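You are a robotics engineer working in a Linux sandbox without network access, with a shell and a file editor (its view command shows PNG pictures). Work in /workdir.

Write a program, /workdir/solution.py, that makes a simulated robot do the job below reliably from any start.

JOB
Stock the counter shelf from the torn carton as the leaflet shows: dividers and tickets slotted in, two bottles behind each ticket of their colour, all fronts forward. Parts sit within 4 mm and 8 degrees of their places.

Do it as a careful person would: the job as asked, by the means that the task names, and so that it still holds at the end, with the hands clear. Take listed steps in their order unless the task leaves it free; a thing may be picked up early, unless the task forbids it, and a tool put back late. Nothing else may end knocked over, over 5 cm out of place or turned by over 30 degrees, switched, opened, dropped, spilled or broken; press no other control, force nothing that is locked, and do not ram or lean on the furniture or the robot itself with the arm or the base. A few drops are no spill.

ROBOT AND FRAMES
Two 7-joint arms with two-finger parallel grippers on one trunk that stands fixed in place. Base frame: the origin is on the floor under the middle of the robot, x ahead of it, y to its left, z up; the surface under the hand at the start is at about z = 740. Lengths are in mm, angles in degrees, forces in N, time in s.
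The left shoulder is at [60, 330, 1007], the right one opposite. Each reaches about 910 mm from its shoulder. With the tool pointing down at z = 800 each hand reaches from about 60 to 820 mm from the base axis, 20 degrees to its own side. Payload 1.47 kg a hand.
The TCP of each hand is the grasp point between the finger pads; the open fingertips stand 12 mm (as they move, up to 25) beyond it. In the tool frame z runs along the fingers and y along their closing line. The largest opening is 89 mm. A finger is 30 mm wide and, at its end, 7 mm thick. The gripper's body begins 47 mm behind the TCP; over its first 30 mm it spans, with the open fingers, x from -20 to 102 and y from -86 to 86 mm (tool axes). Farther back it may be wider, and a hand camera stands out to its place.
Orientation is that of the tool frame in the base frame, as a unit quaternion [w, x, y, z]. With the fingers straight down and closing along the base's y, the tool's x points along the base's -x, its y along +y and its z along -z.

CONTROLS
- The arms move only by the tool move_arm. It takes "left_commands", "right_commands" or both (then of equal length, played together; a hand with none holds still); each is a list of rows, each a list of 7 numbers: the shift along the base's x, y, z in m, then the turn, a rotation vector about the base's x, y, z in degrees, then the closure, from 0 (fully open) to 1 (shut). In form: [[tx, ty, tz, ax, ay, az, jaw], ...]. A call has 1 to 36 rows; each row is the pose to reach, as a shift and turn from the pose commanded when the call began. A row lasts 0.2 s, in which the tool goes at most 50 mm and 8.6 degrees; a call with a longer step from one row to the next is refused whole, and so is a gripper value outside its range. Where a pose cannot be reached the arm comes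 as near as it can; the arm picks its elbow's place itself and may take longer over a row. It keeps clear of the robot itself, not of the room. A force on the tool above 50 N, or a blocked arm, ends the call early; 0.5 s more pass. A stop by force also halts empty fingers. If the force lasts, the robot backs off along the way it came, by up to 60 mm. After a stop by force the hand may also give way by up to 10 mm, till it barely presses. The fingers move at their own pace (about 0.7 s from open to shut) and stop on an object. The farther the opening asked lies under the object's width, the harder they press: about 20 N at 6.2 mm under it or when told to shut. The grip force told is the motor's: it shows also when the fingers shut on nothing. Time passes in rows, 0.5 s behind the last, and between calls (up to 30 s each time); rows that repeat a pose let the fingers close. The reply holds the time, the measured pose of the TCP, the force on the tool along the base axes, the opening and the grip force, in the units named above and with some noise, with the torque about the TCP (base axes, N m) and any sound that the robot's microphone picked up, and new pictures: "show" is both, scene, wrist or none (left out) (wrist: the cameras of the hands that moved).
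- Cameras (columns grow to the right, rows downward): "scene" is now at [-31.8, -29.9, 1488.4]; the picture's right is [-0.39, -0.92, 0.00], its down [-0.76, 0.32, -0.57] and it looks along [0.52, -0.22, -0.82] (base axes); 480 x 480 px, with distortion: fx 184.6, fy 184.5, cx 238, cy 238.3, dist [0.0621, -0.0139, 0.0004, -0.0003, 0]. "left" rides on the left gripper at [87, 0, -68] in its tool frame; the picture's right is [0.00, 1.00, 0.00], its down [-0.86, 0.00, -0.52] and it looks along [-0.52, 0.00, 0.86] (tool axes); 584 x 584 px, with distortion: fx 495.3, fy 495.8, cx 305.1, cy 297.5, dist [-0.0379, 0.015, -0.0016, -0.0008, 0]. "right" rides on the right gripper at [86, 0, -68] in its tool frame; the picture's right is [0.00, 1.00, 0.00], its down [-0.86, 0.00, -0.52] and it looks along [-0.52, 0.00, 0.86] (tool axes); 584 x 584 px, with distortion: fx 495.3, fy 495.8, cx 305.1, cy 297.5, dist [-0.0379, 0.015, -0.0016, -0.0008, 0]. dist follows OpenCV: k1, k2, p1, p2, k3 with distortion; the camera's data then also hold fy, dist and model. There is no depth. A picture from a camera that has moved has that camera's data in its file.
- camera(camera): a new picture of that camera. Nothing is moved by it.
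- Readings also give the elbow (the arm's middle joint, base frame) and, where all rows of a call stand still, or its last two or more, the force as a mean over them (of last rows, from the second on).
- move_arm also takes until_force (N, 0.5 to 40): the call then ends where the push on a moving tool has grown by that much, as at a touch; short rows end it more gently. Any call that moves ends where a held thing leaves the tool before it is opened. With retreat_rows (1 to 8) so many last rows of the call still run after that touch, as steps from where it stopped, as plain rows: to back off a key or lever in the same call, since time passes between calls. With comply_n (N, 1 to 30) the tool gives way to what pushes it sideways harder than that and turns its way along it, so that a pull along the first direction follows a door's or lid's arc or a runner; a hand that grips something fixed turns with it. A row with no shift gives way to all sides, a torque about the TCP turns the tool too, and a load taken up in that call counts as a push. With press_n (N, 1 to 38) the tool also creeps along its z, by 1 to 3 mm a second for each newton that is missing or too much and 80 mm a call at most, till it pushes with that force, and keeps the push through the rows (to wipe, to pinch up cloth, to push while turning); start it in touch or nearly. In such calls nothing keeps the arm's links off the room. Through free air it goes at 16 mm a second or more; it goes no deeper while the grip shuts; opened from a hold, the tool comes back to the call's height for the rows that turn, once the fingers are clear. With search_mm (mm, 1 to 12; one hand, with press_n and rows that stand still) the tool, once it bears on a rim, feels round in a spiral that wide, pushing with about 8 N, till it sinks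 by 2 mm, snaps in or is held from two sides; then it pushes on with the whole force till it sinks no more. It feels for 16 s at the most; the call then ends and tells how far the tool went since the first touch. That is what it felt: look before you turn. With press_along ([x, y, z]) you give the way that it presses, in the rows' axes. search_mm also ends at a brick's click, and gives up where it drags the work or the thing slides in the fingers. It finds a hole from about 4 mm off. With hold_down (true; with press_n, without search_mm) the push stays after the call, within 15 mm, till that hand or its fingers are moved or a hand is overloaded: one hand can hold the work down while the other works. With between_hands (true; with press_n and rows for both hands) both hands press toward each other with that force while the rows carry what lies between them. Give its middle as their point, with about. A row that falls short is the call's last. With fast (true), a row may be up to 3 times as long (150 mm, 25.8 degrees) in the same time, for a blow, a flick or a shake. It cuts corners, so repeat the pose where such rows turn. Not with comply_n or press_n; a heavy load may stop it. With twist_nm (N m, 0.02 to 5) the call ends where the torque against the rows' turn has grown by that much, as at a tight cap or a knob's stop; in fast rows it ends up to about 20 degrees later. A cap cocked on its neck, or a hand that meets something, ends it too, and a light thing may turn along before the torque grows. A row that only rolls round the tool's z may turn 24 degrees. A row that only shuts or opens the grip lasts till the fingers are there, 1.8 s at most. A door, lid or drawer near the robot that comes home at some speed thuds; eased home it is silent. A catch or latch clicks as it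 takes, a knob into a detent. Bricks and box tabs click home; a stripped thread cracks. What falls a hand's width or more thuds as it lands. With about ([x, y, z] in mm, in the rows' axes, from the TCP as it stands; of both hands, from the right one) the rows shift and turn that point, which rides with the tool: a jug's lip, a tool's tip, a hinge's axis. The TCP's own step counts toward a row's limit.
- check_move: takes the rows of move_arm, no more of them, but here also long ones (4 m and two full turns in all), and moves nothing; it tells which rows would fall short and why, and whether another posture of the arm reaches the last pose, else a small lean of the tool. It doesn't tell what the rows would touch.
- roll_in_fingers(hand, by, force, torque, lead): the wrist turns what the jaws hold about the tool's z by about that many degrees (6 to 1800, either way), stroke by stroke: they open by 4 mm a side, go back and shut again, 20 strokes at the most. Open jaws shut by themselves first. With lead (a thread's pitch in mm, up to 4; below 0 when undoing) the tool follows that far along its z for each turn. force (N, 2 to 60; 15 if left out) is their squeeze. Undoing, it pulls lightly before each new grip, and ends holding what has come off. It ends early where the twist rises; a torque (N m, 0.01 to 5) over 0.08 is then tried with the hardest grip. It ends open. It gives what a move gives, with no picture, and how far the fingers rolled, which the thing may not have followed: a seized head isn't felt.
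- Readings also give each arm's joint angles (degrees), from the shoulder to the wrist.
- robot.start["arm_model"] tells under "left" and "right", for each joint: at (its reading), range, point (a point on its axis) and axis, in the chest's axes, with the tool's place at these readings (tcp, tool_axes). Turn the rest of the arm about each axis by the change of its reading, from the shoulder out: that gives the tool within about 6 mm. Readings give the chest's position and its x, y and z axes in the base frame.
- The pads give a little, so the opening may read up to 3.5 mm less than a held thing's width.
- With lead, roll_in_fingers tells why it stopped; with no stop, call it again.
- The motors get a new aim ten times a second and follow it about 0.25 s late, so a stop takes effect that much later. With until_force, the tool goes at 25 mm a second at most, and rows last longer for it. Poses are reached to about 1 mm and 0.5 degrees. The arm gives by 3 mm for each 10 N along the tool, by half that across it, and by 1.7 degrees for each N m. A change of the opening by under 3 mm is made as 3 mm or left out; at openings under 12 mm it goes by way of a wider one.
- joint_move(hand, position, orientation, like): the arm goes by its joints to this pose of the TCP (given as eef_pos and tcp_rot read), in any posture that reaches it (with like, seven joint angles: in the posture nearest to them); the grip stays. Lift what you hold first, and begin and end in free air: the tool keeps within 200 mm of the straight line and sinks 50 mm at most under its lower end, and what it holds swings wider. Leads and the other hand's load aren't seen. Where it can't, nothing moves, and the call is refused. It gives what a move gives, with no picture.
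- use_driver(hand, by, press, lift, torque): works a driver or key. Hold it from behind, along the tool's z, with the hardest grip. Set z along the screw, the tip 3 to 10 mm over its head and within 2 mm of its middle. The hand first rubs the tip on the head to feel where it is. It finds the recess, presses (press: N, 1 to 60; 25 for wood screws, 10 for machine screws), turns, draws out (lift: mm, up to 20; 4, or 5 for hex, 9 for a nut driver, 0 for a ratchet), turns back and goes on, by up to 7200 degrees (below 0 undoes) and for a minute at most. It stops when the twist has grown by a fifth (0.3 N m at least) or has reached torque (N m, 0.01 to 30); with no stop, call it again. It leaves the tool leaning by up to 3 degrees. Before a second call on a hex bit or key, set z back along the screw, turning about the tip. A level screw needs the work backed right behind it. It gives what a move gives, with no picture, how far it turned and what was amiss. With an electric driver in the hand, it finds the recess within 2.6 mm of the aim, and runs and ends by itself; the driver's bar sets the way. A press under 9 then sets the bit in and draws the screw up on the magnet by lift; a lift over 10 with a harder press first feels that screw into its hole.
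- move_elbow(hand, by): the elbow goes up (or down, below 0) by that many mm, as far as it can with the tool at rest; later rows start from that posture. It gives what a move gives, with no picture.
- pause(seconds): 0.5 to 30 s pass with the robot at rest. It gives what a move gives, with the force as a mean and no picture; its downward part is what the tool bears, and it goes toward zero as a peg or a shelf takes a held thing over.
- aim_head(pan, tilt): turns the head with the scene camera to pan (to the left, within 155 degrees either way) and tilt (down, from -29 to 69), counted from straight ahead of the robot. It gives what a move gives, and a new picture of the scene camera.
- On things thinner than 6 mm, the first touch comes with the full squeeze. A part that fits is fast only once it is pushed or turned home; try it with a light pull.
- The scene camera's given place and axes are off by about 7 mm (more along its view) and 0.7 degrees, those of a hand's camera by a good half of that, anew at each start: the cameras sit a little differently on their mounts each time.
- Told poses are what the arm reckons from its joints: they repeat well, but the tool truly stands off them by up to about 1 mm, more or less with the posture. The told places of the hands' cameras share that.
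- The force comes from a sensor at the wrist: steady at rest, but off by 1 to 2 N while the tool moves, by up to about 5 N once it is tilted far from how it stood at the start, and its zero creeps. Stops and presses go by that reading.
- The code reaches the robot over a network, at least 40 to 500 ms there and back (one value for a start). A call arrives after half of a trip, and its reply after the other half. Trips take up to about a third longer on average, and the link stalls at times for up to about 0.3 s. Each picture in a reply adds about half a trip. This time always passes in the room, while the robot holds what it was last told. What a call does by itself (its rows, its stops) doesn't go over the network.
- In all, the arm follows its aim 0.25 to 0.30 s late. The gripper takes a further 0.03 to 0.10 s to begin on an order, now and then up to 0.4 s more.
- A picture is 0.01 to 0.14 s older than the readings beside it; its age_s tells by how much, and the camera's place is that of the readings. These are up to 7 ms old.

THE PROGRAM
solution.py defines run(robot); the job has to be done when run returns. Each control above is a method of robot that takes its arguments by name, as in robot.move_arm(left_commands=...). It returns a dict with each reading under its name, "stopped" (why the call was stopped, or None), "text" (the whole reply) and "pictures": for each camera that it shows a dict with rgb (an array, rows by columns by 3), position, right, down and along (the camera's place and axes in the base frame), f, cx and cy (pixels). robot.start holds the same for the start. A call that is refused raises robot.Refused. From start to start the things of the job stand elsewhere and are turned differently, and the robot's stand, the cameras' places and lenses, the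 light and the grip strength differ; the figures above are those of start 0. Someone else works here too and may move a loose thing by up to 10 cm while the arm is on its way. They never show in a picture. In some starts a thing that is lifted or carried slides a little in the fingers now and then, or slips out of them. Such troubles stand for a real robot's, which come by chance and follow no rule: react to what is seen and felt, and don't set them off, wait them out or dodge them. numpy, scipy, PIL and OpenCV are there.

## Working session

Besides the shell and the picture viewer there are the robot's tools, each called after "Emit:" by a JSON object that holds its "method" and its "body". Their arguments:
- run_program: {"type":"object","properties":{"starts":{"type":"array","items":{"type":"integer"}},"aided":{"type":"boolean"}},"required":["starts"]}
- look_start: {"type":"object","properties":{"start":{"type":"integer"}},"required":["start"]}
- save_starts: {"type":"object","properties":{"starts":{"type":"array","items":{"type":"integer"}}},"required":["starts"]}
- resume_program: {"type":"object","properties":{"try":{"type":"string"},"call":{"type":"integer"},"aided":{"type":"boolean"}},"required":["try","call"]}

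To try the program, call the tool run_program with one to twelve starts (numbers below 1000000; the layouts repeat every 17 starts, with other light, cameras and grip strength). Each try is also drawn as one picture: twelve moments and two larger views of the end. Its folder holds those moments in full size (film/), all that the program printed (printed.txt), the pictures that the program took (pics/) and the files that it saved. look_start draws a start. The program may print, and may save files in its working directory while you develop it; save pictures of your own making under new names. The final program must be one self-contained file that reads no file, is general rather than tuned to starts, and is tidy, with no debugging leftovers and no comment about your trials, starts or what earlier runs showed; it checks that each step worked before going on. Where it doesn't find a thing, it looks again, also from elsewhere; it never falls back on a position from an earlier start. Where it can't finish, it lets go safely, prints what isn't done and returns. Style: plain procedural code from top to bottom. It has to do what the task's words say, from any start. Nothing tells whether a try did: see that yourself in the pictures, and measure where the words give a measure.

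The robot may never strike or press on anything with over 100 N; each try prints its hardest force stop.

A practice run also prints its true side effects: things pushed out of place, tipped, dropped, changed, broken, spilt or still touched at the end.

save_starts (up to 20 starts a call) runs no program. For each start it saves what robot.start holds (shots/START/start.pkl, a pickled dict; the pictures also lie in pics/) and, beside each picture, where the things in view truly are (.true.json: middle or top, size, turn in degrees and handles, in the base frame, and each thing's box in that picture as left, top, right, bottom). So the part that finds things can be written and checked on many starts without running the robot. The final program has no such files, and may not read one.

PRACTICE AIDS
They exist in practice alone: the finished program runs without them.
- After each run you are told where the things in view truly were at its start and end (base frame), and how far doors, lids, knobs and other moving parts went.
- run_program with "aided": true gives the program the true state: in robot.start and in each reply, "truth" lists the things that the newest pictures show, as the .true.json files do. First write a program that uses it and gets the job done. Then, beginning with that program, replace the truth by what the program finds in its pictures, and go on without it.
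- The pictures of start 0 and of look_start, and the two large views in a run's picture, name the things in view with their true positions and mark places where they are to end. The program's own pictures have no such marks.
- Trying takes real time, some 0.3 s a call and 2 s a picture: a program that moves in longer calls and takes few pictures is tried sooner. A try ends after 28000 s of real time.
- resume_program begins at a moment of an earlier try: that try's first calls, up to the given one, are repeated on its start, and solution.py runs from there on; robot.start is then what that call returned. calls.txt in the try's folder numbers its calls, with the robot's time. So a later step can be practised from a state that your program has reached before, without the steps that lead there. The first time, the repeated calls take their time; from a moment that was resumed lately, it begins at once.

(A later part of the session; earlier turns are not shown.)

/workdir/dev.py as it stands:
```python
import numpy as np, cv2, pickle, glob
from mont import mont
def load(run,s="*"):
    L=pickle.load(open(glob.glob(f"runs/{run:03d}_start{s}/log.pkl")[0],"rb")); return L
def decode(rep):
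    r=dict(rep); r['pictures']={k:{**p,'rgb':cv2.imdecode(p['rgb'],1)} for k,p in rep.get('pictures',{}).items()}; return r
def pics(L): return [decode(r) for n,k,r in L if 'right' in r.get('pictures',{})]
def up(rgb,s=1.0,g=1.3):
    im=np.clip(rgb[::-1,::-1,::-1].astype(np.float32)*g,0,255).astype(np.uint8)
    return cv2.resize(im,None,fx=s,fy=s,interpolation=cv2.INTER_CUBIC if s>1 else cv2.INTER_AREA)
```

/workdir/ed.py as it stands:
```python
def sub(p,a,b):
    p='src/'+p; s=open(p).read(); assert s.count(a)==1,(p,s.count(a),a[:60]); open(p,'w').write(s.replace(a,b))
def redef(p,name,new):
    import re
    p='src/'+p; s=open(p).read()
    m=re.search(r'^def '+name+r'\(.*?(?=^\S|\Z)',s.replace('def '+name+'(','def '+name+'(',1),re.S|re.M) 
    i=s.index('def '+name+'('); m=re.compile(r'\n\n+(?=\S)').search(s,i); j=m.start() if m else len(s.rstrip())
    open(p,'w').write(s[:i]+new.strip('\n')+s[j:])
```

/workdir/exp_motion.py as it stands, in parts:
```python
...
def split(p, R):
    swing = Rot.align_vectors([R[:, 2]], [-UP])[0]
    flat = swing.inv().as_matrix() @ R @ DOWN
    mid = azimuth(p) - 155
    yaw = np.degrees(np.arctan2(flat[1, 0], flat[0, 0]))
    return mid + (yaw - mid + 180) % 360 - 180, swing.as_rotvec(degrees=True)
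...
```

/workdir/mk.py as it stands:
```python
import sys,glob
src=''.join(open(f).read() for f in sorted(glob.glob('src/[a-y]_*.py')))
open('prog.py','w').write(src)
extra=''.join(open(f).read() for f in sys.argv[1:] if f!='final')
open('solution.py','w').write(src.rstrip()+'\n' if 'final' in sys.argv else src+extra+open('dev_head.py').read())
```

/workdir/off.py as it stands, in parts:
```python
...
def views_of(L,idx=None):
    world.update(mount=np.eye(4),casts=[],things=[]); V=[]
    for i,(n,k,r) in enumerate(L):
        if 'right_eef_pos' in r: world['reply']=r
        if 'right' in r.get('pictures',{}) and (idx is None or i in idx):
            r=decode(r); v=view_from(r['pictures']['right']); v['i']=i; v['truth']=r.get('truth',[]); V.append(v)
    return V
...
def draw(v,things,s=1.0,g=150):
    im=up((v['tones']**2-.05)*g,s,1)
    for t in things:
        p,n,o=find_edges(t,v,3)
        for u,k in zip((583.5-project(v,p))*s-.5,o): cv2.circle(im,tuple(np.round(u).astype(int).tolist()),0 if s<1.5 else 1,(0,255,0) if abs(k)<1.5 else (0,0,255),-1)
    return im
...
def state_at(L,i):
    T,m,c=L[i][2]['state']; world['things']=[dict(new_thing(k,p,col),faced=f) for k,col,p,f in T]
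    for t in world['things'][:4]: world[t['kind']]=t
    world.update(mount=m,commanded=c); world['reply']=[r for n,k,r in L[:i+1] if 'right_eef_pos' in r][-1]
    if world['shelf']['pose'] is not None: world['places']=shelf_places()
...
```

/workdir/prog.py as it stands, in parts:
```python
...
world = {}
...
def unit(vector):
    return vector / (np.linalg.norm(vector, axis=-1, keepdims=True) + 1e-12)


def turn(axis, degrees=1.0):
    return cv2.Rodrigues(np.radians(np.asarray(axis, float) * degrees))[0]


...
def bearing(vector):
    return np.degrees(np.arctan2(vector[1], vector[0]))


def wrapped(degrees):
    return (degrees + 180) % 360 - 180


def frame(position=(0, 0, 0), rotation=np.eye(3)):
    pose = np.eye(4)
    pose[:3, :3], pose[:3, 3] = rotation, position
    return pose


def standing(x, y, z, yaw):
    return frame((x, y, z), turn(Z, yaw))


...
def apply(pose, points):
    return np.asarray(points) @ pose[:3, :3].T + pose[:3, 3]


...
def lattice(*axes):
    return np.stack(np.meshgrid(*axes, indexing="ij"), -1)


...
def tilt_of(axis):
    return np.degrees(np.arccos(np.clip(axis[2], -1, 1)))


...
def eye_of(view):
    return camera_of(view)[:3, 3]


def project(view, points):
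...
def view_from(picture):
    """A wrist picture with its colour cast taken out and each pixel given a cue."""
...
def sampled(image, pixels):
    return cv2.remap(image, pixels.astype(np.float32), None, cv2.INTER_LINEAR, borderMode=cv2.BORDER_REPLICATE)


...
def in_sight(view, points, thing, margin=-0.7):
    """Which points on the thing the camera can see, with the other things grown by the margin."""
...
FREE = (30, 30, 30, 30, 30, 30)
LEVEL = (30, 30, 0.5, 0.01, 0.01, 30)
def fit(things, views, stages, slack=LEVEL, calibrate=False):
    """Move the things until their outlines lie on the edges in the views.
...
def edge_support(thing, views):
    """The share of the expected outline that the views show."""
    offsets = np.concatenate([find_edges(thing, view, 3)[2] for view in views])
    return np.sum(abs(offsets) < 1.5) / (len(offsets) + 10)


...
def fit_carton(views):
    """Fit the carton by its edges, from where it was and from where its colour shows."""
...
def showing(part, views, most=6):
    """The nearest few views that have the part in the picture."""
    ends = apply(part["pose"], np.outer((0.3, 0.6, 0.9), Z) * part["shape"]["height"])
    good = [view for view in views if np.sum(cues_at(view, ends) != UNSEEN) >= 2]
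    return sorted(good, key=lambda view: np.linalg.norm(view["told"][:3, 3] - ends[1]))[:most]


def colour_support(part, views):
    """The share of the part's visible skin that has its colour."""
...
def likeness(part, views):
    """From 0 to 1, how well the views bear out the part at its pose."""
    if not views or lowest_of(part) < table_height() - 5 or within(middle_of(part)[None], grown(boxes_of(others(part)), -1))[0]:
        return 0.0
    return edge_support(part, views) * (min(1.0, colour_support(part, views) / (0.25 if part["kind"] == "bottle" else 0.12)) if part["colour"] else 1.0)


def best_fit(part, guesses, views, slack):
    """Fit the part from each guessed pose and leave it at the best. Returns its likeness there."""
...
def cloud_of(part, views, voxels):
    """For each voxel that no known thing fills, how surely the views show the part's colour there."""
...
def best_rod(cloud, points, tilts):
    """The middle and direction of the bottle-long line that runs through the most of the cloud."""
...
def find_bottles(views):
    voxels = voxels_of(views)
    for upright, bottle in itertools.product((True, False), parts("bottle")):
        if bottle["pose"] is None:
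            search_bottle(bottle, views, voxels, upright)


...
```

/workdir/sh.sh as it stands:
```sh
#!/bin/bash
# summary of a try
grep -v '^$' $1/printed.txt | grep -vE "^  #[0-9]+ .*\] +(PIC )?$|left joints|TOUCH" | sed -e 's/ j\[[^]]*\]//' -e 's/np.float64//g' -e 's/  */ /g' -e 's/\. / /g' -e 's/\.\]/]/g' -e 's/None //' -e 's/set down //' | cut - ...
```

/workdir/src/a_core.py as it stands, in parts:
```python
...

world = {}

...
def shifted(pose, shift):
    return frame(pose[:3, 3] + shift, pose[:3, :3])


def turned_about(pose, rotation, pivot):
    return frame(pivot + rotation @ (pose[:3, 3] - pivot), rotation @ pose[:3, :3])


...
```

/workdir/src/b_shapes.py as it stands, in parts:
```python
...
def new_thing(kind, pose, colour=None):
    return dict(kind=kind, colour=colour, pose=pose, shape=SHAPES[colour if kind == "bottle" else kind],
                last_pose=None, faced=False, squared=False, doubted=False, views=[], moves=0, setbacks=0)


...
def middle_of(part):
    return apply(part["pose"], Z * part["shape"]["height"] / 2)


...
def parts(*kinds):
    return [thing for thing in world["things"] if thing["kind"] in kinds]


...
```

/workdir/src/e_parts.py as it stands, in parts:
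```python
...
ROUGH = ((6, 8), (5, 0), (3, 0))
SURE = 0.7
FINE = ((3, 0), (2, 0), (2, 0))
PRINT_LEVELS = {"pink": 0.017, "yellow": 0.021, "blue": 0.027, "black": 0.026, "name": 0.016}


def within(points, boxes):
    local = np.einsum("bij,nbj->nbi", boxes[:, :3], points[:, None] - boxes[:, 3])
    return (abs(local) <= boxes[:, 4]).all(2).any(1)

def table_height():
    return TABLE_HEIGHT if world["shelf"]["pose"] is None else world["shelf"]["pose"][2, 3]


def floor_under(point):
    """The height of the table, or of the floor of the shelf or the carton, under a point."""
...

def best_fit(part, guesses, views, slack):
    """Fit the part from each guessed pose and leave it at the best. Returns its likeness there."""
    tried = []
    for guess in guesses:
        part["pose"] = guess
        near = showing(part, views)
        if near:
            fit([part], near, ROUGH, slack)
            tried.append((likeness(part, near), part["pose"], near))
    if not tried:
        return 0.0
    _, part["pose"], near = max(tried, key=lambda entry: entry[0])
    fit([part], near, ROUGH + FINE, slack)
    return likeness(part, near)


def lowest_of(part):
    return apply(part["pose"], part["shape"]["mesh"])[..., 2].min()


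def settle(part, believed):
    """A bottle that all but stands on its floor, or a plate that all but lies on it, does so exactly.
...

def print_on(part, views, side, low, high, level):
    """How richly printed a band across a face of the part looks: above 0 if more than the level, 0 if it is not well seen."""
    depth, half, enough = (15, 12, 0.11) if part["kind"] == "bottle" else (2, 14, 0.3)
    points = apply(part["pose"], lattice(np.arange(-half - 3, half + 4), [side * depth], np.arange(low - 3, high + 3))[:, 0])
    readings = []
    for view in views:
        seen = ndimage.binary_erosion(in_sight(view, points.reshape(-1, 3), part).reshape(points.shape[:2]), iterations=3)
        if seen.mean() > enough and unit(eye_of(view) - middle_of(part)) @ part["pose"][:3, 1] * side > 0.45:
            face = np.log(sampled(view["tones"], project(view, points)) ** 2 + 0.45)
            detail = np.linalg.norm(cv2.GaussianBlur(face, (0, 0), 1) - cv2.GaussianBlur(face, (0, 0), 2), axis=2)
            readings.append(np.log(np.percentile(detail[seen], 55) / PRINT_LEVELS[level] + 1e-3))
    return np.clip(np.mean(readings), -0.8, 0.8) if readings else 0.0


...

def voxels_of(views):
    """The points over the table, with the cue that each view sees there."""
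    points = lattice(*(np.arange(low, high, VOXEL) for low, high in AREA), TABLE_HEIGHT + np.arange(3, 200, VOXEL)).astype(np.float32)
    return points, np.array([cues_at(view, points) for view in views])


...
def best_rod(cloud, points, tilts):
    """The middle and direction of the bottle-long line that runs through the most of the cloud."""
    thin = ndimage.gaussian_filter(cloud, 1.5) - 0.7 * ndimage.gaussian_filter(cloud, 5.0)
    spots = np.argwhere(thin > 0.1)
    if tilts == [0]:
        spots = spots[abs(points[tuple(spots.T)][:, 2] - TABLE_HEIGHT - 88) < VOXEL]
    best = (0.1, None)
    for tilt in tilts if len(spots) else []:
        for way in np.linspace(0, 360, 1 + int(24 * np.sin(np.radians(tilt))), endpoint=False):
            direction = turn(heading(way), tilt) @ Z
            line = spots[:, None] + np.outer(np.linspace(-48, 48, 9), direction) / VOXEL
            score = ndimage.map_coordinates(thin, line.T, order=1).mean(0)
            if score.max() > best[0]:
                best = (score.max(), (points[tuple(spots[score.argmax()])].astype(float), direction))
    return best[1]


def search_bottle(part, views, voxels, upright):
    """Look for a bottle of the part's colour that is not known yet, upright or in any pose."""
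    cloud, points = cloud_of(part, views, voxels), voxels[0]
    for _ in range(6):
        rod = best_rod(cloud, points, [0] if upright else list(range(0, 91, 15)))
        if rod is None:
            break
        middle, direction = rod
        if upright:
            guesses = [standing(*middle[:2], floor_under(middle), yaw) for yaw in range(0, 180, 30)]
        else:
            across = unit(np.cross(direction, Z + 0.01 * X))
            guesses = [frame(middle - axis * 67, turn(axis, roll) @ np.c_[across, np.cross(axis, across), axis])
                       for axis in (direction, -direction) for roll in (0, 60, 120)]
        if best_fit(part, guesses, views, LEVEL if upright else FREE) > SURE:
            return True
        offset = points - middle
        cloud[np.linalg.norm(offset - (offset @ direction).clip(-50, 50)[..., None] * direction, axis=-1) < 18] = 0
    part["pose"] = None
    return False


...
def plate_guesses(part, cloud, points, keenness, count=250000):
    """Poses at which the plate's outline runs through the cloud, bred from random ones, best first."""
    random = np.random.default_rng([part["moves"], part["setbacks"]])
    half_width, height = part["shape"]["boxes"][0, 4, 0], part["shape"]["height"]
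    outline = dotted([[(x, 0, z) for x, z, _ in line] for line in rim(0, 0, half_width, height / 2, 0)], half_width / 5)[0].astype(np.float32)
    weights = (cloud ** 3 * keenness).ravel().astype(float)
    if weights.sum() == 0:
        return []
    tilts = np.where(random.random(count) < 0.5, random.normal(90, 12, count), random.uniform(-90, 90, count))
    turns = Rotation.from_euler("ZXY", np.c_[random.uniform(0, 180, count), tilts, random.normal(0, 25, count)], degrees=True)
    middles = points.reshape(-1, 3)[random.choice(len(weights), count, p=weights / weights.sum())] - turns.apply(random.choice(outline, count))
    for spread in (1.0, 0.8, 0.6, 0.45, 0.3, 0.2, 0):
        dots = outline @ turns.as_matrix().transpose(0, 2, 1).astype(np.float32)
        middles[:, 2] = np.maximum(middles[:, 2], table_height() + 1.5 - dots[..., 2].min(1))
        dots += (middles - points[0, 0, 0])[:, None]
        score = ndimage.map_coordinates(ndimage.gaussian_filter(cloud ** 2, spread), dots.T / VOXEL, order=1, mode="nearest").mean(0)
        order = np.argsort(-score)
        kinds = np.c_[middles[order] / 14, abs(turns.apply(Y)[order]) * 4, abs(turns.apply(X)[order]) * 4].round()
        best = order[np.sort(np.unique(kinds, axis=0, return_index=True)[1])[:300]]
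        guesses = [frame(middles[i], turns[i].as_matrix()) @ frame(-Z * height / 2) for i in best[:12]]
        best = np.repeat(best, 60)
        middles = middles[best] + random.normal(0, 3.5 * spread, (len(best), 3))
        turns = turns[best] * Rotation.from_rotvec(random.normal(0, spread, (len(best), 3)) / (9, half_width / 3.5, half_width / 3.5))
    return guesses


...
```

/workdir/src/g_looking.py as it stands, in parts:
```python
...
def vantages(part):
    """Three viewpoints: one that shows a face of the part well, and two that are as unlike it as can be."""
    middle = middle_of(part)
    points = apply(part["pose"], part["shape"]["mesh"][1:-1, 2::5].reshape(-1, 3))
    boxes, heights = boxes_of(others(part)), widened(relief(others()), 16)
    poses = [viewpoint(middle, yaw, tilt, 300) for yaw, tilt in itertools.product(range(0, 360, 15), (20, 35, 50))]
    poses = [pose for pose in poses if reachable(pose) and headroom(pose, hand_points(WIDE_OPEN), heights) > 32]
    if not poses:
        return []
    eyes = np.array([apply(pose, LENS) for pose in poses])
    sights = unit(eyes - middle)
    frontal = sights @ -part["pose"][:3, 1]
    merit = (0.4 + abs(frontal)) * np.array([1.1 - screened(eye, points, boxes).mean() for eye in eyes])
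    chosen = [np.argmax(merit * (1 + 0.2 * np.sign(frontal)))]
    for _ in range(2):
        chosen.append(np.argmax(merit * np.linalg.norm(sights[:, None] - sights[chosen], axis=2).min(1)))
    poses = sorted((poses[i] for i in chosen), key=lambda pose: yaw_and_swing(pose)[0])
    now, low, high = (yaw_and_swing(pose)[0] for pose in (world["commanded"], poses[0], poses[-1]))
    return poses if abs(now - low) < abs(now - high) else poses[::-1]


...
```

```bash
cd /workdir && cat > e1.py <<'E'
from ed import *
sub('e_parts.py','''PRINT_LEVELS = {"pink": 0.017, "yellow": 0.021, "blue": 0.027, "black": 0.026, "name": 0.016}
''','''PRINT_LEVELS = {"pink": 0.017, "yellow": 0.021, "blue": 0.027, "black": 0.026, "name": 0.016}
# The colour channel that shows a bottle's label best, and the label's brightness from the foot up, a digit for every 3 mm.
LABELS = {"pink": (1, "20031474564476655543333333454256789"), "yellow": (2, "68863333333333221138988997997995100"),
          "blue": (1, "42212324435557414652488666725769501"), "black": (0, "01122122533058377157612098034222222")}
BARCODE = "11159878897333333333333333333333333"
''')
s=open('src/e_parts.py').read()
a=s.index('def print_on('); b=s.index('def voxels_of(')
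s=s[:a]+'''def face_of(part, view, side, low, high):
    """A band across the part's front (side -1) or back (side 1) as the view shows it, and which of its points are well seen."""
    half, depth = (15, 15) if part["kind"] == "bottle" else (17, 2)
    points = apply(part["pose"], lattice(np.arange(-half, half + 1), [side * depth], np.arange(low, high))[:, 0])
    seen = in_sight(view, points.reshape(-1, 3), part, 3).reshape(points.shape[:2])
    frontal = unit(eye_of(view) - middle_of(part)) @ part["pose"][:3, 1] * side > 0.45
    return sampled(view["tones"], project(view, points)), seen & frontal


def print_on(part, view, side, low, high, level):
    """How richly printed a band across a face looks: above 0 if more than the level, 0 if it is not well seen."""
    face, seen = face_of(part, view, side, low - 3, high + 3)
    seen = ndimage.binary_erosion(seen, iterations=3)
    if seen.mean() < (0.11 if part["kind"] == "bottle" else 0.25):
        return 0.0
    face = np.log(face ** 2 + 0.45)
    detail = np.linalg.norm(cv2.GaussianBlur(face, (0, 0), 1) - cv2.GaussianBlur(face, (0, 0), 2), axis=2)
    return np.clip(np.log(np.percentile(detail[seen], 55) / PRINT_LEVELS[level] + 1e-3), -0.8, 0.8)


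def label_on(bottle, view, side):
    """Above 0 if a face of the bottle looks like its label, below 0 if it looks like its barcode."""
    channel, label = LABELS[bottle["colour"]]
    face, seen = face_of(bottle, view, side, 3, 108)
    seen = seen[3:-3].reshape(-1, len(label), 3).all((0, 2)).astype(float)
    profiles = np.array([face[3:-3, :, channel].reshape(-1, len(label), 3).mean((0, 2)), list(label), list(BARCODE)], float)
    bands = unit(seen * (profiles - ndimage.gaussian_filter1d(profiles * seen, 2) / (ndimage.gaussian_filter1d(seen, 2) + 1e-6)))
    return bands[0] @ (bands[1] - bands[2]) * seen.mean() + 0.5 * print_on(bottle, view, side, 44, 73, bottle["colour"])


def upside_down(part):
    return part["pose"] @ frame(Z * part["shape"]["height"], turn(Y, 180))


def read_divider(divider, views):
    """A divider has its round corners at the top. They are too faint where it stands on the bare table, but the shelf will show them."""
    believed, support = divider["pose"], edge_support(divider, views)
    faint = abs(believed[2, 2]) > 0.9 and floor_under(middle_of(divider)) == table_height()
    divider["pose"] = upside_down(divider)
    if edge_support(divider, views) < support + 0.005 + (1 if faint else 0.045) * believed[2, 2]:
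        divider["pose"] = believed
    divider["faced"] = True


def read_ticket(ticket, views):
    """A ticket has its price on the front and its name at the top."""
    front = 0.5 * ticket["faced"] - sum(side * print_on(ticket, view, side, 14, 30, ticket["colour"]) for view in views for side in (-1, 1))
    if abs(front) > 0.4:
        ticket.update(pose=ticket["pose"] @ standing(0, 0, 0, 180 * (front < 0)), faced=ticket["faced"] and front > 0)
        top = 0.5 * ticket["faced"] + sum(print_on(ticket, view, -1, 33, 40, "name") - print_on(ticket, view, -1, 3, 10, "name") for view in views)
        if abs(top) > 0.4:
            ticket.update(faced=True, pose=ticket["pose"] if top > 0 else upside_down(ticket))


def read_bottle(bottle, views):
    """A bottle has its label on the front and its barcode on the back. What is clearly seen adds to what was seen before."""
    front = -sum(side * label_on(bottle, view, side) for view in views for side in (-1, 1))
    print("FACING", round(front, 2)) if abs(front) < 0.8 or front * bottle["evidence"] < -0.1 else None
    front = bottle["evidence"] + front * (abs(front) > 0.3)
    bottle.update(pose=bottle["pose"] @ standing(0, 0, 0, 180 * (front < 0)), evidence=min(abs(front), 1.1),
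                  faced=abs(front) > 0.55 and tilt_of(bottle["pose"][:3, 2]) < 10)


def read_facing(part, views):
    """Turn the part's pose so that its front and top are where the views show them. It stays unfaced if they do not."""
    {"divider": read_divider, "ticket": read_ticket, "bottle": read_bottle}[part["kind"]](part, views)


'''+s[b:]
open('src/e_parts.py','w').write(s)
sub('b_shapes.py','faced=False, squared','faced=False, evidence=0.0, squared')
sub('y_run.py','faced=False, squared','faced=False, evidence=0.0, squared')
sub('g_looking.py','(20, 35, 50))]','(20, 35, 50, 60))]')
E
python3 e1.py; python3 mk.py; sed -i 's/|SEARCH|RESULT/|FACING|SEARCH|RESULT/' sh.sh; cat >> off.py <<'E'
def inspections(run,s):
    """yield (index, part, views) for each 3-view inspection of a log"""
    L=load(run,s); idx=[i for i,(n,k,r) in enumerate(L) if n=='camera']; views_of(L,idx[:22:3]); casts=world['casts']; a=22
    def view(i):
        world['reply']=[r for n,k,r in L[max(0,i-3):i] if 'right_eef_pos' in r][-1]; world['casts']=casts; r=decode(L[i][2]); v=view_from(r['pictures']['right']); v['truth']=r.get('truth',[]); v['i']=i; return v
    def target(i):
        p=L[i][2]['pictures']['right']; return np.array(p['position'])+300*np.array(p['along'])
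    while a+2<len(idx):
        t=np.array([target(i) for i in idx[a:a+3]])
        if np.ptp(t,axis=0).max()>6: a+=1; continue
        V=[view(i) for i in idx[a:a+3]]; j=[j for j in range(idx[a+2]+1,len(L)) if 'state' in L[j][2] and L[j][0]!='joint_move'][:1]; a+=3
        if not j: break
        state_at(L,j[0]); P=[p for p in parts('bottle','ticket','divider') if p['pose'] is not None and np.linalg.norm(middle_of(p)-t[0])<15]
        if P: yield V[0]['i'],P[0],V
E
cat > t12.py <<'E'
from off import *
import collections,sys
D=collections.defaultdict(list)
for a in sys.argv[1:]:
    run,s=map(int,a.split(':'))
    for i,part,V in inspections(run,s):
        T=[t for v in V for t in v['truth'] if np.linalg.norm(t['centre']-middle_of(part))<4]
        if not T or part['kind']=='divider' or tilt_of(part['pose'][:3,2])>12: continue
        if abs(wrapped(T[0]['yaw']-bearing(part['pose'][:3,0])))>90: part['pose']=part['pose']@standing(0,0,0,180)
        if part['kind']=='bottle': f=-sum(side*label_on(part,v,side) for v in V for side in (-1,1))
        else:
            f=-sum(side*print_on(part,v,side,14,30,part['colour']) for v in V for side in (-1,1)); D['top',part['colour']].append(sum(print_on(part,v,-1,33,40,'name')-print_on(part,v,-1,3,10,'name') for v in V))
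        D[part['kind'],part['colour']].append(f)
        if f<0.56: print(a,i,part['kind'],part['colour'],round(f,2),middle_of(part).round())
for k in sorted(D): print(*k,len(D[k]),np.percentile(D[k],(0,10,50,100)).round(2))
E
(python3 t12.py 21:1 21:5 17:0 17:7 16:7 20:5 > v/f1.txt 2>&1 &); python3 t12.py 21:10 17:9 17:4 16:9 20:10 15:9; sleep 10; cat v/f1.txt
```

```text
21:10 332 bottle blue 0.16 [ 792. -553.  808.]
17:9 231 bottle blue 0.22 [ 789. -512.  808.]
17:4 295 bottle yellow 0.16 [ 698. -213.  808.]
20:10 177 bottle blue 0.43 [ 791. -554.  808.]
20:10 256 bottle blue 0.44 [ 791. -553.  808.]
20:10 337 bottle blue 0.22 [ 792. -553.  808.]
20:10 403 bottle blue 0.24 [ 791. -553.  808.]
20:10 495 bottle blue 0.43 [ 791. -553.  808.]
20:10 547 bottle blue 0.29 [ 792. -553.  808.]
20:10 599 bottle blue 0.19 [ 792. -553.  808.]
20:10 650 bottle blue 0.08 [ 792. -553.  808.]
20:10 702 bottle blue 0.14 [ 792. -553.  808.]
bottle black 11 [2.07 2.13 2.29 2.57]
bottle blue 26 [0.08 0.18 1.35 3.32]
bottle pink 18 [0.93 1.07 1.92 3.98]
bottle yellow 11 [0.16 1.01 2.55 2.66]
ticket black 16 [0.8 0.8 1.6 1.6]
ticket blue 7 [0.8 0.8 1.6 1.6]
ticket pink 11 [0.8  0.8  1.16 1.6 ]
ticket yellow 8 [0.8 0.8 0.8 0.8]
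top black 16 [0.8 0.8 1.6 1.6]
top blue 7 [0.8 0.8 0.8 1.6]
top pink 11 [0.8 0.8 0.8 0.8]
top yellow 8 [0.8 0.8 0.8 0.8]
21:1 533 bottle black -0.07 [ 680. -211.  808.]
21:1 588 bottle black -0.17 [ 680. -211.  808.]
bottle black 14 [-0.17  0.22  1.87  3.4 ]
bottle blue 13 [1.32 1.98 2.29 3.58]
bottle pink 14 [0.61 1.02 1.95 2.59]
bottle yellow 12 [0.8  1.46 2.4  4.48]
ticket black 10 [0.78 0.8  1.6  1.6 ]
ticket blue 9 [0.8 0.8 0.8 1.6]
ticket pink 12 [0.8  0.8  1.13 2.37]
ticket yellow 8 [0.8 0.8 0.8 1.6]
top black 10 [0.8 0.8 0.8 1.6]
top blue 9 [0.8 0.8 0.8 0.8]
top pink 12 [0.8 0.8 0.8 1.6]
top yellow 8 [0.7  0.77 0.8  0.8 ]
```

```bash
cd /workdir && cat > drops2.py <<'E'
from off import *
import re
def episodes(run,s):
    txt=open(f'runs/{run:03d}_start{s}/printed.txt').read(); L=load(run,s); idx=[i for i,(n,k,r) in enumerate(L) if n=='camera']
    ends=[int(m[1]) for m in re.finditer(r'#(\d+) [^\n]*\n(?:(?!  #)[^\n]*\n)*?STOCK',txt)]
    out=[]
    for e in ends:
        c=[i for i in idx if i<=e+1]
        # the overview has 15 views at hand height 1150
        high=[k for k,i in enumerate(c) if abs(L[i][2]['pictures']['right']['position'][2]-1225)<45]
        k=max(k for k in high if all(k-j in high for j in range(13)))
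        out.append(c[k-18:k+1])
    return L,out
def prepare(L,idx):
    V=views_of(L,idx); state_at(L,idx[-1]); fit_carton(V)
    T=list({tuple(t['centre']):t for v in V for t in v['truth'] if 'shampoo' in t['name']}.values())
    for p in parts('bottle'):
        if p['pose'] is not None and min(np.linalg.norm(t['centre']-middle_of(p)) for t in T)>6: p['pose']=None
    miss=[t for t in T if not any(p['pose'] is not None and np.linalg.norm(t['centre']-middle_of(p))<6 for p in parts('bottle'))]
    return V,miss
if __name__=='__main__':
    import sys
    for a in sys.argv[1:]:
        run,s,*ns=map(int,a.split(':')); L,E=episodes(run,s)
        for n in ns:
            V,miss=prepare(L,E[n]); lost=[p for p in parts('bottle') if p['pose'] is None]; t=time.time(); find_bottles(V)
            print(run,s,n,'TRUE',[(t['centre'],t['tilt']) for t in miss],'FOUND',[(p['colour'],None if p['pose'] is None else (middle_of(p).round().tolist(),round(tilt_of(p['pose'][:3,2])),round(float(likeness(p,showing(p,V))),2))) for p in lost],round(time.time()-t),flush=True)
E
(python3 drops2.py 21:1:0:1:2 21:5:0:1:2 > v/f1.txt 2>&1 &); python3 drops2.py 21:10:0:1:2:3:4:5:6; sleep 5; cat v/f1.txt
```

```text
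21 10 0 TRUE [([765.0, -143.0, 755.0], 91), ([792.0, -554.0, 807.0], 0)] FOUND [('pink', None), ('blue', ([792.0, -553.0, 807.0], 0, 0.92))] 15
21 10 1 TRUE [([765.0, -143.0, 755.0], 91), ([637.0, -266.0, 837.0], 0)] FOUND [('pink', None), ('yellow', ([637.0, -265.0, 838.0], 0, 0.88))] 14
21 10 2 TRUE [([470.0, -515.0, 795.0], 54), ([765.0, -143.0, 755.0], 91)] FOUND [('pink', None), ('blue', ([470.0, -514.0, 796.0], 54, 0.91))] 23
21 10 3 TRUE [([765.0, -143.0, 755.0], 91), ([389.0, -455.0, 755.0], 92), ([466.0, -516.0, 755.0], 91)] FOUND [('pink', None), ('yellow', None), ('blue', ([465.0, -516.0, 756.0], 92, 0.94))] 30
21 10 4 TRUE [([389.0, -455.0, 755.0], 92), ([879.0, -675.0, 767.0], 90), ([765.0, -143.0, 755.0], 91)] FOUND [('pink', None), ('yellow', None), ('black', ([878.0, -674.0, 767.0], 90, 0.85))] 34
21 10 5 TRUE [([391.0, -457.0, 755.0], 92), ([403.0, -553.0, 755.0], 91), ([765.0, -143.0, 755.0], 91)] FOUND [('pink', None), ('yellow', None), ('blue', None)] 27
21 10 6 TRUE [([391.0, -457.0, 755.0], 92), ([403.0, -553.0, 755.0], 91), ([765.0, -143.0, 755.0], 91)] FOUND [('pink', None), ('yellow', None), ('blue', ([403.0, -552.0, 756.0], 92, 0.88))] 23
21 1 0 TRUE [([503.0, -425.0, 808.0], 4), ([752.0, -440.0, 765.0], 85)] FOUND [('yellow', None), ('blue', ([753.0, -438.0, 765.0], 86, 0.9))] 18
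21 1 1 TRUE [([503.0, -425.0, 808.0], 4), ([575.0, -288.0, 818.0], 58)] FOUND [('yellow', ([504.0, -424.0, 809.0], 4, 0.81)), ('blue', None)] 21
21 1 2 TRUE [([503.0, -425.0, 808.0], 4), ([680.0, -213.0, 807.0], 0)] FOUND [('yellow', None), ('black', ([681.0, -211.0, 808.0], 0, 0.83))] 15
21 5 0 TRUE [([592.0, -658.0, 760.0], 91)] FOUND [('blue', None)] 12
21 5 1 TRUE [([549.0, -746.0, 765.0], 85), ([592.0, -658.0, 760.0], 91)] FOUND [('blue', ([548.0, -744.0, 764.0], 85, 0.86)), ('blue', None)] 21
21 5 2 TRUE [([592.0, -658.0, 760.0], 91)] FOUND [('blue', None)] 11
```

```bash
cd /workdir && cat > t25.py <<'E'
from drops2 import *
rows=[]
for run,s,n,col,c in ((21,10,3,'pink',(765,-143,755)),(21,10,3,'yellow',(389,-455,755)),(21,5,0,'blue',(592,-658,760)),(21,1,0,'yellow',(503,-425,808))):
    L,E=episodes(run,s); V,miss=prepare(L,E[n]); part=[p for p in parts('bottle') if p['pose'] is None and p['colour']==col][0]; c=np.array(c,float)
    vox=voxels_of(V); cloud=cloud_of(part,V,vox); rod=best_rod(cloud,vox[0],list(range(0,91,15))); print(col,rod and (rod[0],rod[1].round(2)), 'cloud',cloud[np.linalg.norm(vox[0]-c,axis=-1)<12].mean().round(2),[t for t in miss if np.linalg.norm(t['centre']-c)<5])
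    middle,direction=rod; across = unit(np.cross(direction, Z + 0.01 * X))
    guesses = [frame(middle - axis * 67, turn(axis, roll) @ np.c_[across, np.cross(axis, across), axis]) for axis in (direction, -direction) for roll in (0, 60, 120)]
    sc=best_fit(part,guesses,V,FREE); near=showing(part,V); print(round(sc,2),middle_of(part).round(),part['pose'][:3,2].round(2),part['pose'][:3,1].round(2),round(edge_support(part,near),2),round(colour_support(part,near),2))
    ims=[]
    for v in near:
        im=draw(v,[part],1.0,190); u=np.round(583-project(v,c)).astype(int); im=cv2.copyMakeBorder(im,*[300]*4,cv2.BORDER_CONSTANT); u=np.clip(u+300,120,1060); ims.append(im[u[1]-120:u[1]+120,u[0]-120:u[0]+120])
    rows.append(np.hstack((ims+[ims[0]*0]*6)[:6]))
cv2.imwrite('v/a.png',np.vstack(rows))
E
python3 t25.py
```

```text
pink (array([ 760., -126.,  761.]), array([-0.48, -0.84,  0.26])) cloud 0.79 [{'name': 'travel shampoo', 'centre': [765.0, -143.0, 755.0], 'size': [54.0, 32.0, 135.0], 'yaw': -16.0, 'tilt': 91, 'foot_top_z': [736.0, 775.0]}]
0.0 [ 761. -135.  760.] [-0.49 -0.83  0.27] [-0.33 -0.12 -0.94] 0.63 0.71
yellow (array([ 370., -462.,  761.]), array([0.84, 0.48, 0.26])) cloud 0.86 [{'name': 'travel shampoo', 'centre': [389.0, -455.0, 755.0], 'size': [54.0, 32.0, 135.0], 'yaw': -65.0, 'tilt': 92, 'foot_top_z': [734.0, 775.0]}]
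0.0 [ 377. -465.  758.] [0.81 0.49 0.31] [ 0.27  0.15 -0.95] 0.49 0.67
blue (array([ 568., -660.,  773.]), array([0.84, 0.48, 0.26])) cloud 0.87 [{'name': 'travel shampoo', 'centre': [592.0, -658.0, 760.0], 'size': [54.0, 32.0, 135.0], 'yaw': -72.0, 'tilt': 91, 'foot_top_z': [743.0, 778.0]}]
0.0 [ 576. -664.  763.] [0.87 0.42 0.27] [ 0.09  0.39 -0.92] 0.55 0.77
yellow (array([ 502., -420.,  827.]), array([0., 0., 1.])) cloud 0.87 [{'name': 'travel shampoo', 'centre': [503.0, -425.0, 808.0], 'size': [54.0, 32.0, 135.0], 'yaw': 31.0, 'tilt': 4, 'foot_top_z': [739.0, 878.0]}]
0.47 [ 501. -415.  814.] [-0.01  0.04 -1.  ] [ 1.    0.07 -0.01] 0.45 0.54
```

View /workdir/v/a.png

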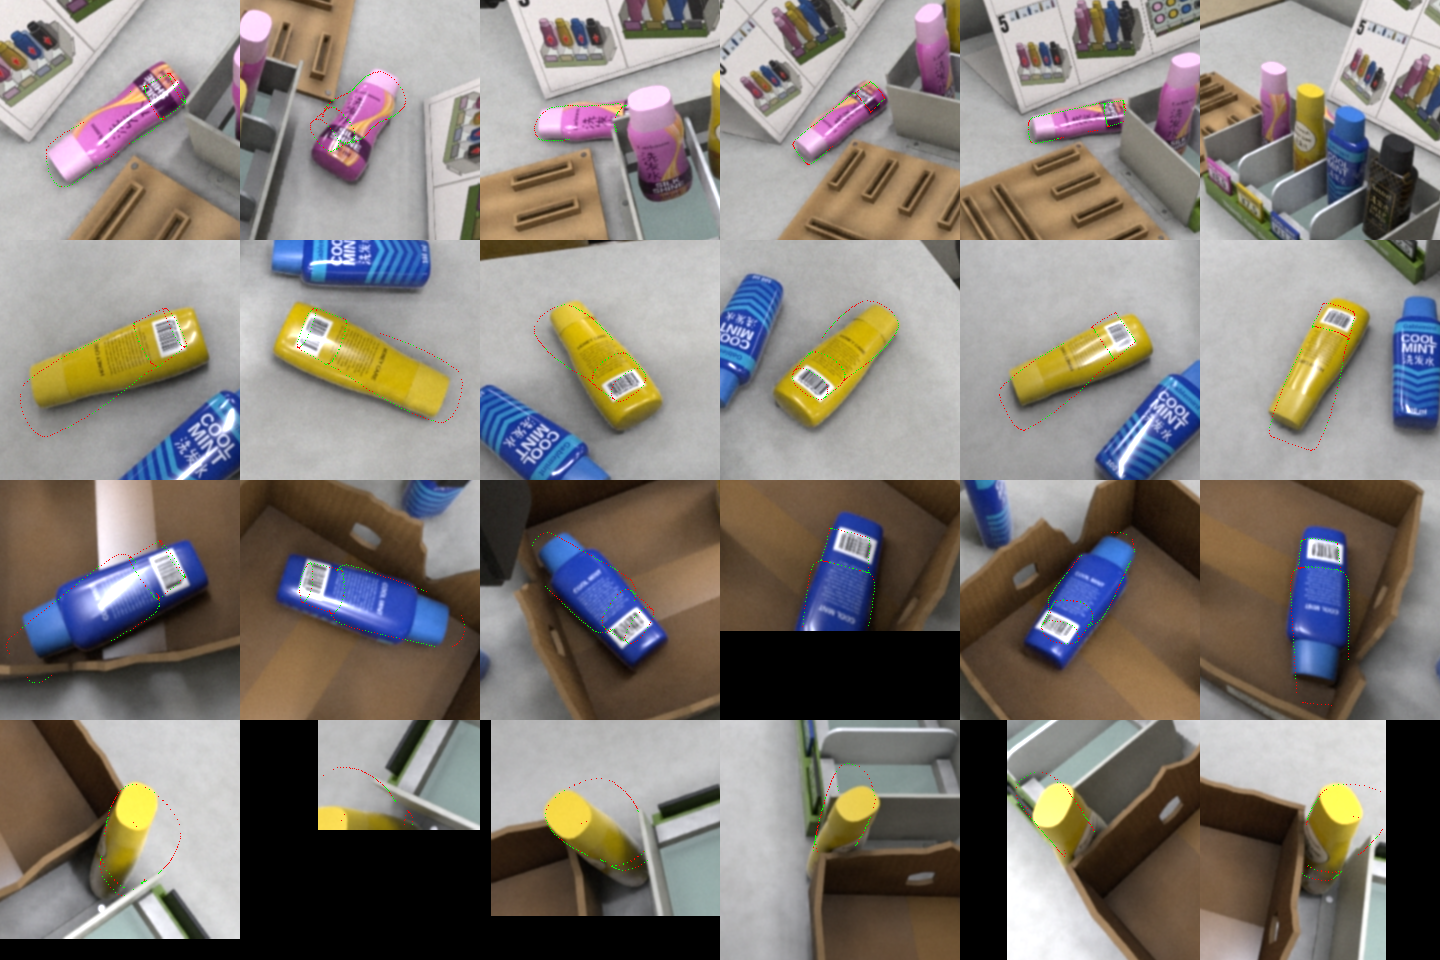

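```bash
cd /workdir && cat > e1.py <<'E'
from ed import *
sub('e_parts.py','thin = ndimage.gaussian_filter(cloud, 1.5) - 0.7 * ndimage.gaussian_filter(cloud, 5.0)','thin = ndimage.gaussian_filter(cloud, 1.5, mode="constant") - 0.7 * ndimage.gaussian_filter(cloud, 5.0, mode="constant")')
redef('e_parts.py','search_bottle','''
def bottle_guesses(middle, direction):
    """Poses along a rod of colour. The colour is weakest near a bottle's foot, so they are also slid that way."""
    across, floor = unit(np.cross(direction, Z + 0.01 * X)), floor_under(middle)
    guesses = [frame(middle - axis * (67 + slide), turn(axis, roll) @ np.c_[across, np.cross(axis, across), axis])
               for axis in (direction, -direction) for roll in (0, 45, 90, 135) for slide in (0, 11, 22)]
    if abs(direction[2]) < 0.3 and middle[2] < floor + 40:
        guesses += [frame(np.r_[(middle - axis * (67 + slide))[:2], floor + height], turn(axis, roll) @ np.c_[across, np.cross(axis, across), axis])
                    for axis in unit(np.outer((1, -1), direction) * (1, 1, 0)) for roll, height in ((0, 15), (90, 25)) for slide in (0, 11, 22)]
    return guesses


def search_bottle(part, views, voxels, upright):
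    """Look for a bottle of the part's colour that is not known yet: upright, or in any pose and then also on a weaker likeness."""
    cloud, points = cloud_of(part, views, voxels), voxels[0]
    best = (SURE if upright else 0.52, None)
    for _ in range(6 if upright else 4):
        rod = best_rod(cloud, points, [0] if upright else list(range(0, 91, 15)))
        if rod is None or best[0] > SURE:
            break
        middle, direction = rod
        if upright:
            score = best_fit(part, [standing(*middle[:2], floor_under(middle), yaw) for yaw in range(0, 180, 30)], views, LEVEL)
        else:
            score = best_fit(part, bottle_guesses(middle, direction), views, FREE)
        if score > best[0]:
            best = (score, part["pose"])
        offset = points - middle
        cloud[np.linalg.norm(offset - (offset @ direction).clip(-50, 50)[..., None] * direction, axis=-1) < 18] = 0
    part["pose"] = best[1]
''')
E
python3 e1.py; python3 mk.py; (python3 drops2.py 21:1:0:1:2 21:5:0:1:2 > v/f1.txt 2>&1 &); python3 drops2.py 21:10:0:1:2:3:4:5:6; sleep 5; cat v/f1.txt
```

```text
21 10 0 TRUE [([765.0, -143.0, 755.0], 91), ([792.0, -554.0, 807.0], 0)] FOUND [('pink', ([765.0, -143.0, 756.0], 91, 0.94)), ('blue', ([792.0, -553.0, 807.0], 0, 0.92))] 17
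21 10 1 TRUE [([765.0, -143.0, 755.0], 91), ([637.0, -266.0, 837.0], 0)] FOUND [('pink', ([753.0, -141.0, 764.0], 96, 0.54)), ('yellow', ([637.0, -265.0, 838.0], 0, 0.88))] 19
21 10 2 TRUE [([470.0, -515.0, 795.0], 54), ([765.0, -143.0, 755.0], 91)] FOUND [('pink', ([755.0, -141.0, 761.0], 95, 0.69)), ('blue', ([470.0, -514.0, 796.0], 54, 0.9))] 28
21 10 3 TRUE [([765.0, -143.0, 755.0], 91), ([389.0, -455.0, 755.0], 92), ([466.0, -516.0, 755.0], 91)] FOUND [('pink', ([745.0, -132.0, 775.0], 83, 0.58)), ('yellow', ([389.0, -454.0, 754.0], 92, 0.94)), ('blue', ([465.0, -516.0, 756.0], 92, 0.94))] 33
21 10 4 TRUE [([389.0, -455.0, 755.0], 92), ([879.0, -675.0, 767.0], 90), ([765.0, -143.0, 755.0], 91)] FOUND [('pink', ([756.0, -141.0, 759.0], 94, 0.65)), ('yellow', ([389.0, -454.0, 753.0], 91, 0.89)), ('black', ([878.0, -674.0, 767.0], 90, 0.85))] 32
21 10 5 TRUE [([391.0, -457.0, 755.0], 92), ([403.0, -553.0, 755.0], 91), ([765.0, -143.0, 755.0], 91)] FOUND [('pink', ([756.0, -141.0, 760.0], 94, 0.73)), ('yellow', ([391.0, -457.0, 754.0], 91, 0.91)), ('blue', ([403.0, -552.0, 756.0], 92, 0.91))] 20
21 10 6 TRUE [([391.0, -457.0, 755.0], 92), ([403.0, -553.0, 755.0], 91), ([765.0, -143.0, 755.0], 91)] FOUND [('pink', ([754.0, -140.0, 763.0], 100, 0.7)), ('yellow', ([391.0, -457.0, 754.0], 92, 0.92)), ('blue', ([403.0, -552.0, 756.0], 92, 0.89))] 25
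21 1 0 TRUE [([503.0, -425.0, 808.0], 4), ([752.0, -440.0, 765.0], 85)] FOUND [('yellow', ([504.0, -424.0, 808.0], 4, 0.85)), ('blue', ([753.0, -438.0, 765.0], 86, 0.9))] 17
21 1 1 TRUE [([503.0, -425.0, 808.0], 4), ([575.0, -288.0, 818.0], 58)] FOUND [('yellow', ([505.0, -424.0, 809.0], 4, 0.83)), ('blue', ([567.0, -279.0, 783.0], 91, 0.62))] 28
21 1 2 TRUE [([503.0, -425.0, 808.0], 4), ([680.0, -213.0, 807.0], 0)] FOUND [('yellow', ([504.0, -424.0, 808.0], 3, 0.83)), ('black', ([681.0, -211.0, 808.0], 0, 0.83))] 13
21 5 0 TRUE [([592.0, -658.0, 760.0], 91)] FOUND [('blue', ([591.0, -657.0, 762.0], 91, 0.92))] 11
21 5 1 TRUE [([549.0, -746.0, 765.0], 85), ([592.0, -658.0, 760.0], 91)] FOUND [('blue', ([591.0, -657.0, 761.0], 92, 0.9)), ('blue', ([548.0, -744.0, 764.0], 85, 0.85))] 18
21 5 2 TRUE [([592.0, -658.0, 760.0], 91)] FOUND [('blue', ([591.0, -657.0, 762.0], 92, 0.9))] 11
```

```bash
cd /workdir && cat > t25.py <<'E'
from drops2 import *
rows=[]
for run,s,n0,ns,col,c in ((21,10,0,(1,3,5),'pink',(765,-143,755)),):
    L,E=episodes(run,s); V,miss=prepare(L,E[n0]); find_bottles(V); P=[p for p in parts('bottle') if p['pose'] is not None and np.linalg.norm(middle_of(p)-c)<5][0]['pose']; print(P.round(2))
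    for n in ns:
        V,miss=prepare(L,E[n]); part=[p for p in parts('bottle') if p['pose'] is None and p['colour']==col][0]; c=np.array(c,float)
        vox=voxels_of(V); cloud=cloud_of(part,V,vox); rod=best_rod(cloud,vox[0],list(range(0,91,15))); print(rod[0],rod[1].round(2))
        print('true',best_fit(part,[P],V,FREE), [v['i'] for v in showing(part,V)])
        sc=best_fit(part,bottle_guesses(*rod),V,FREE); print(round(sc,2),middle_of(part).round(),part['pose'][:3,2].round(2),part['pose'][:3,1].round(2))
        sc=best_fit(part,bottle_guesses(middle_of(part),part['pose'][:3,2]),V,FREE); print(round(sc,2),middle_of(part).round(),part['pose'][:3,2].round(2),part['pose'][:3,1].round(2))
        ims=[]
        for v in showing(part,V):
            im=draw(v,[part],1.0,190); u=np.round(583-project(v,c)).astype(int); im=cv2.copyMakeBorder(im,*[300]*4,cv2.BORDER_CONSTANT); u=np.clip(u+300,120,1060); ims.append(im[u[1]-120:u[1]+120,u[0]-120:u[0]+120])
        rows.append(np.hstack((ims+[ims[0]*0]*6)[:6]))
cv2.imwrite('v/a.png',np.vstack(rows))
E
python3 t25.py
```

```text
[[-9.6000e-01 -6.0000e-02  2.8000e-01  7.4552e+02]
 [ 2.8000e-01  4.0000e-02  9.6000e-01 -2.0744e+02]
 [-7.0000e-02  1.0000e+00 -2.0000e-02  7.5715e+02]
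 [ 0.0000e+00  0.0000e+00  0.0000e+00  1.0000e+00]]
[ 760. -126.  761.] [0.37 0.93 0.  ]
true 0.937625754527163 [290, 288, 292, 305, 316, 294]
0.69 [ 762. -142.  754.] [0.32 0.95 0.  ] [ 0.3  -0.1  -0.95]
0.94 [ 765. -143.  755.] [ 0.28  0.96 -0.02] [ 0.11 -0.05 -0.99]
[ 760. -126.  761.] [-0.48 -0.88 -0.  ]
true 0.820021299254526 [460, 471, 449, 454, 451, 475]
0.67 [ 755. -141.  759.] [ 0.43  0.9  -0.06] [0.09 0.02 1.  ]
0.73 [ 758. -141.  758.] [ 0.39  0.92 -0.06] [ 0.21 -0.15 -0.97]
[ 760. -126.  761.] [-0.48 -0.88 -0.  ]
true 0.8161530286928799 [582, 593, 571, 576, 573, 597]
0.73 [ 756. -141.  760.] [ 0.41  0.91 -0.07] [-0.15  0.15  0.98]
0.72 [ 756. -141.  760.] [ 0.41  0.91 -0.1 ] [ 0.37 -0.27 -0.89]
```

```bash
cd /workdir && cat > e1.py <<'E'
from ed import *
redef('e_parts.py','best_fit','''
def best_fit(part, guesses, views, slack):
    """Fit the part from each guessed pose, and again from all round the best while that is middling. Returns its likeness there."""
    best = (0.0, guesses[0])
    spread = np.minimum(slack, (7, 7, 5, 7, 7, 7))
    for _ in range(4):
        for part["pose"] in guesses:
            near = showing(part, views)
            if near:
                fit([part], near, ROUGH, slack)
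                best = max(best, (likeness(part, near), part["pose"]), key=lambda entry: entry[0])
        part["pose"] = best[1]
        if not 0.45 < best[0] < 0.8:
            break
        jolts = world["random"].normal(0, spread, (10, 6))
        guesses = [shifted(turned_about(part["pose"], turn(jolt[3:]), middle_of(part)), jolt[:3]) for jolt in jolts]
    near = showing(part, views)
    if near:
        fit([part], near, ROUGH + FINE, slack)
    return likeness(part, near)
''')
sub('e_parts.py','''    random = np.random.default_rng([part["moves"], part["setbacks"]])
''','''    random = world["random"]
''')
sub('a_core.py','world = {}','world = {"random": np.random.default_rng(0)}')
E
python3 e1.py; python3 mk.py; (python3 drops2.py 21:1:0:1:2 21:10:5:6 > v/f1.txt 2>&1 &); python3 drops2.py 21:10:0:1:2:3:4 | sed 's/.*FOUND//'; sleep 15; cat v/f1.txt| sed 's/.*FOUND//'
```

```text
 [('pink', ([765.0, -143.0, 756.0], 91, 0.93)), ('blue', ([792.0, -553.0, 807.0], 0, 0.92))] 13
 [('pink', ([768.0, -132.0, 755.0], 90, 0.57)), ('yellow', ([637.0, -265.0, 838.0], 0, 0.88))] 24
 [('pink', ([764.0, -142.0, 754.0], 90, 0.83)), ('blue', ([470.0, -514.0, 796.0], 54, 0.91))] 22
 [('pink', ([732.0, -211.0, 759.0], 93, 0.64)), ('yellow', ([389.0, -454.0, 754.0], 92, 0.94)), ('blue', ([465.0, -516.0, 756.0], 92, 0.94))] 49
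 [('pink', ([748.0, -139.0, 774.0], 73, 0.7)), ('yellow', ([389.0, -454.0, 753.0], 91, 0.89)), ('black', ([878.0, -674.0, 767.0], 90, 0.85))] 47
 [('yellow', ([504.0, -424.0, 808.0], 4, 0.85)), ('blue', ([753.0, -438.0, 765.0], 86, 0.9))] 21
 [('yellow', ([505.0, -424.0, 809.0], 4, 0.83)), ('blue', ([564.0, -265.0, 771.0], 90, 0.68))] 40
 [('yellow', ([504.0, -424.0, 808.0], 3, 0.84)), ('black', ([681.0, -211.0, 808.0], 0, 0.83))] 14
 [('pink', ([764.0, -143.0, 754.0], 90, 0.84)), ('yellow', ([391.0, -457.0, 754.0], 91, 0.91)), ('blue', ([403.0, -552.0, 756.0], 92, 0.91))] 32
 [('pink', ([759.0, -142.0, 758.0], 94, 0.73)), ('yellow', ([391.0, -457.0, 754.0], 91, 0.91)), ('blue', ([403.0, -552.0, 756.0], 92, 0.9))] 32
```

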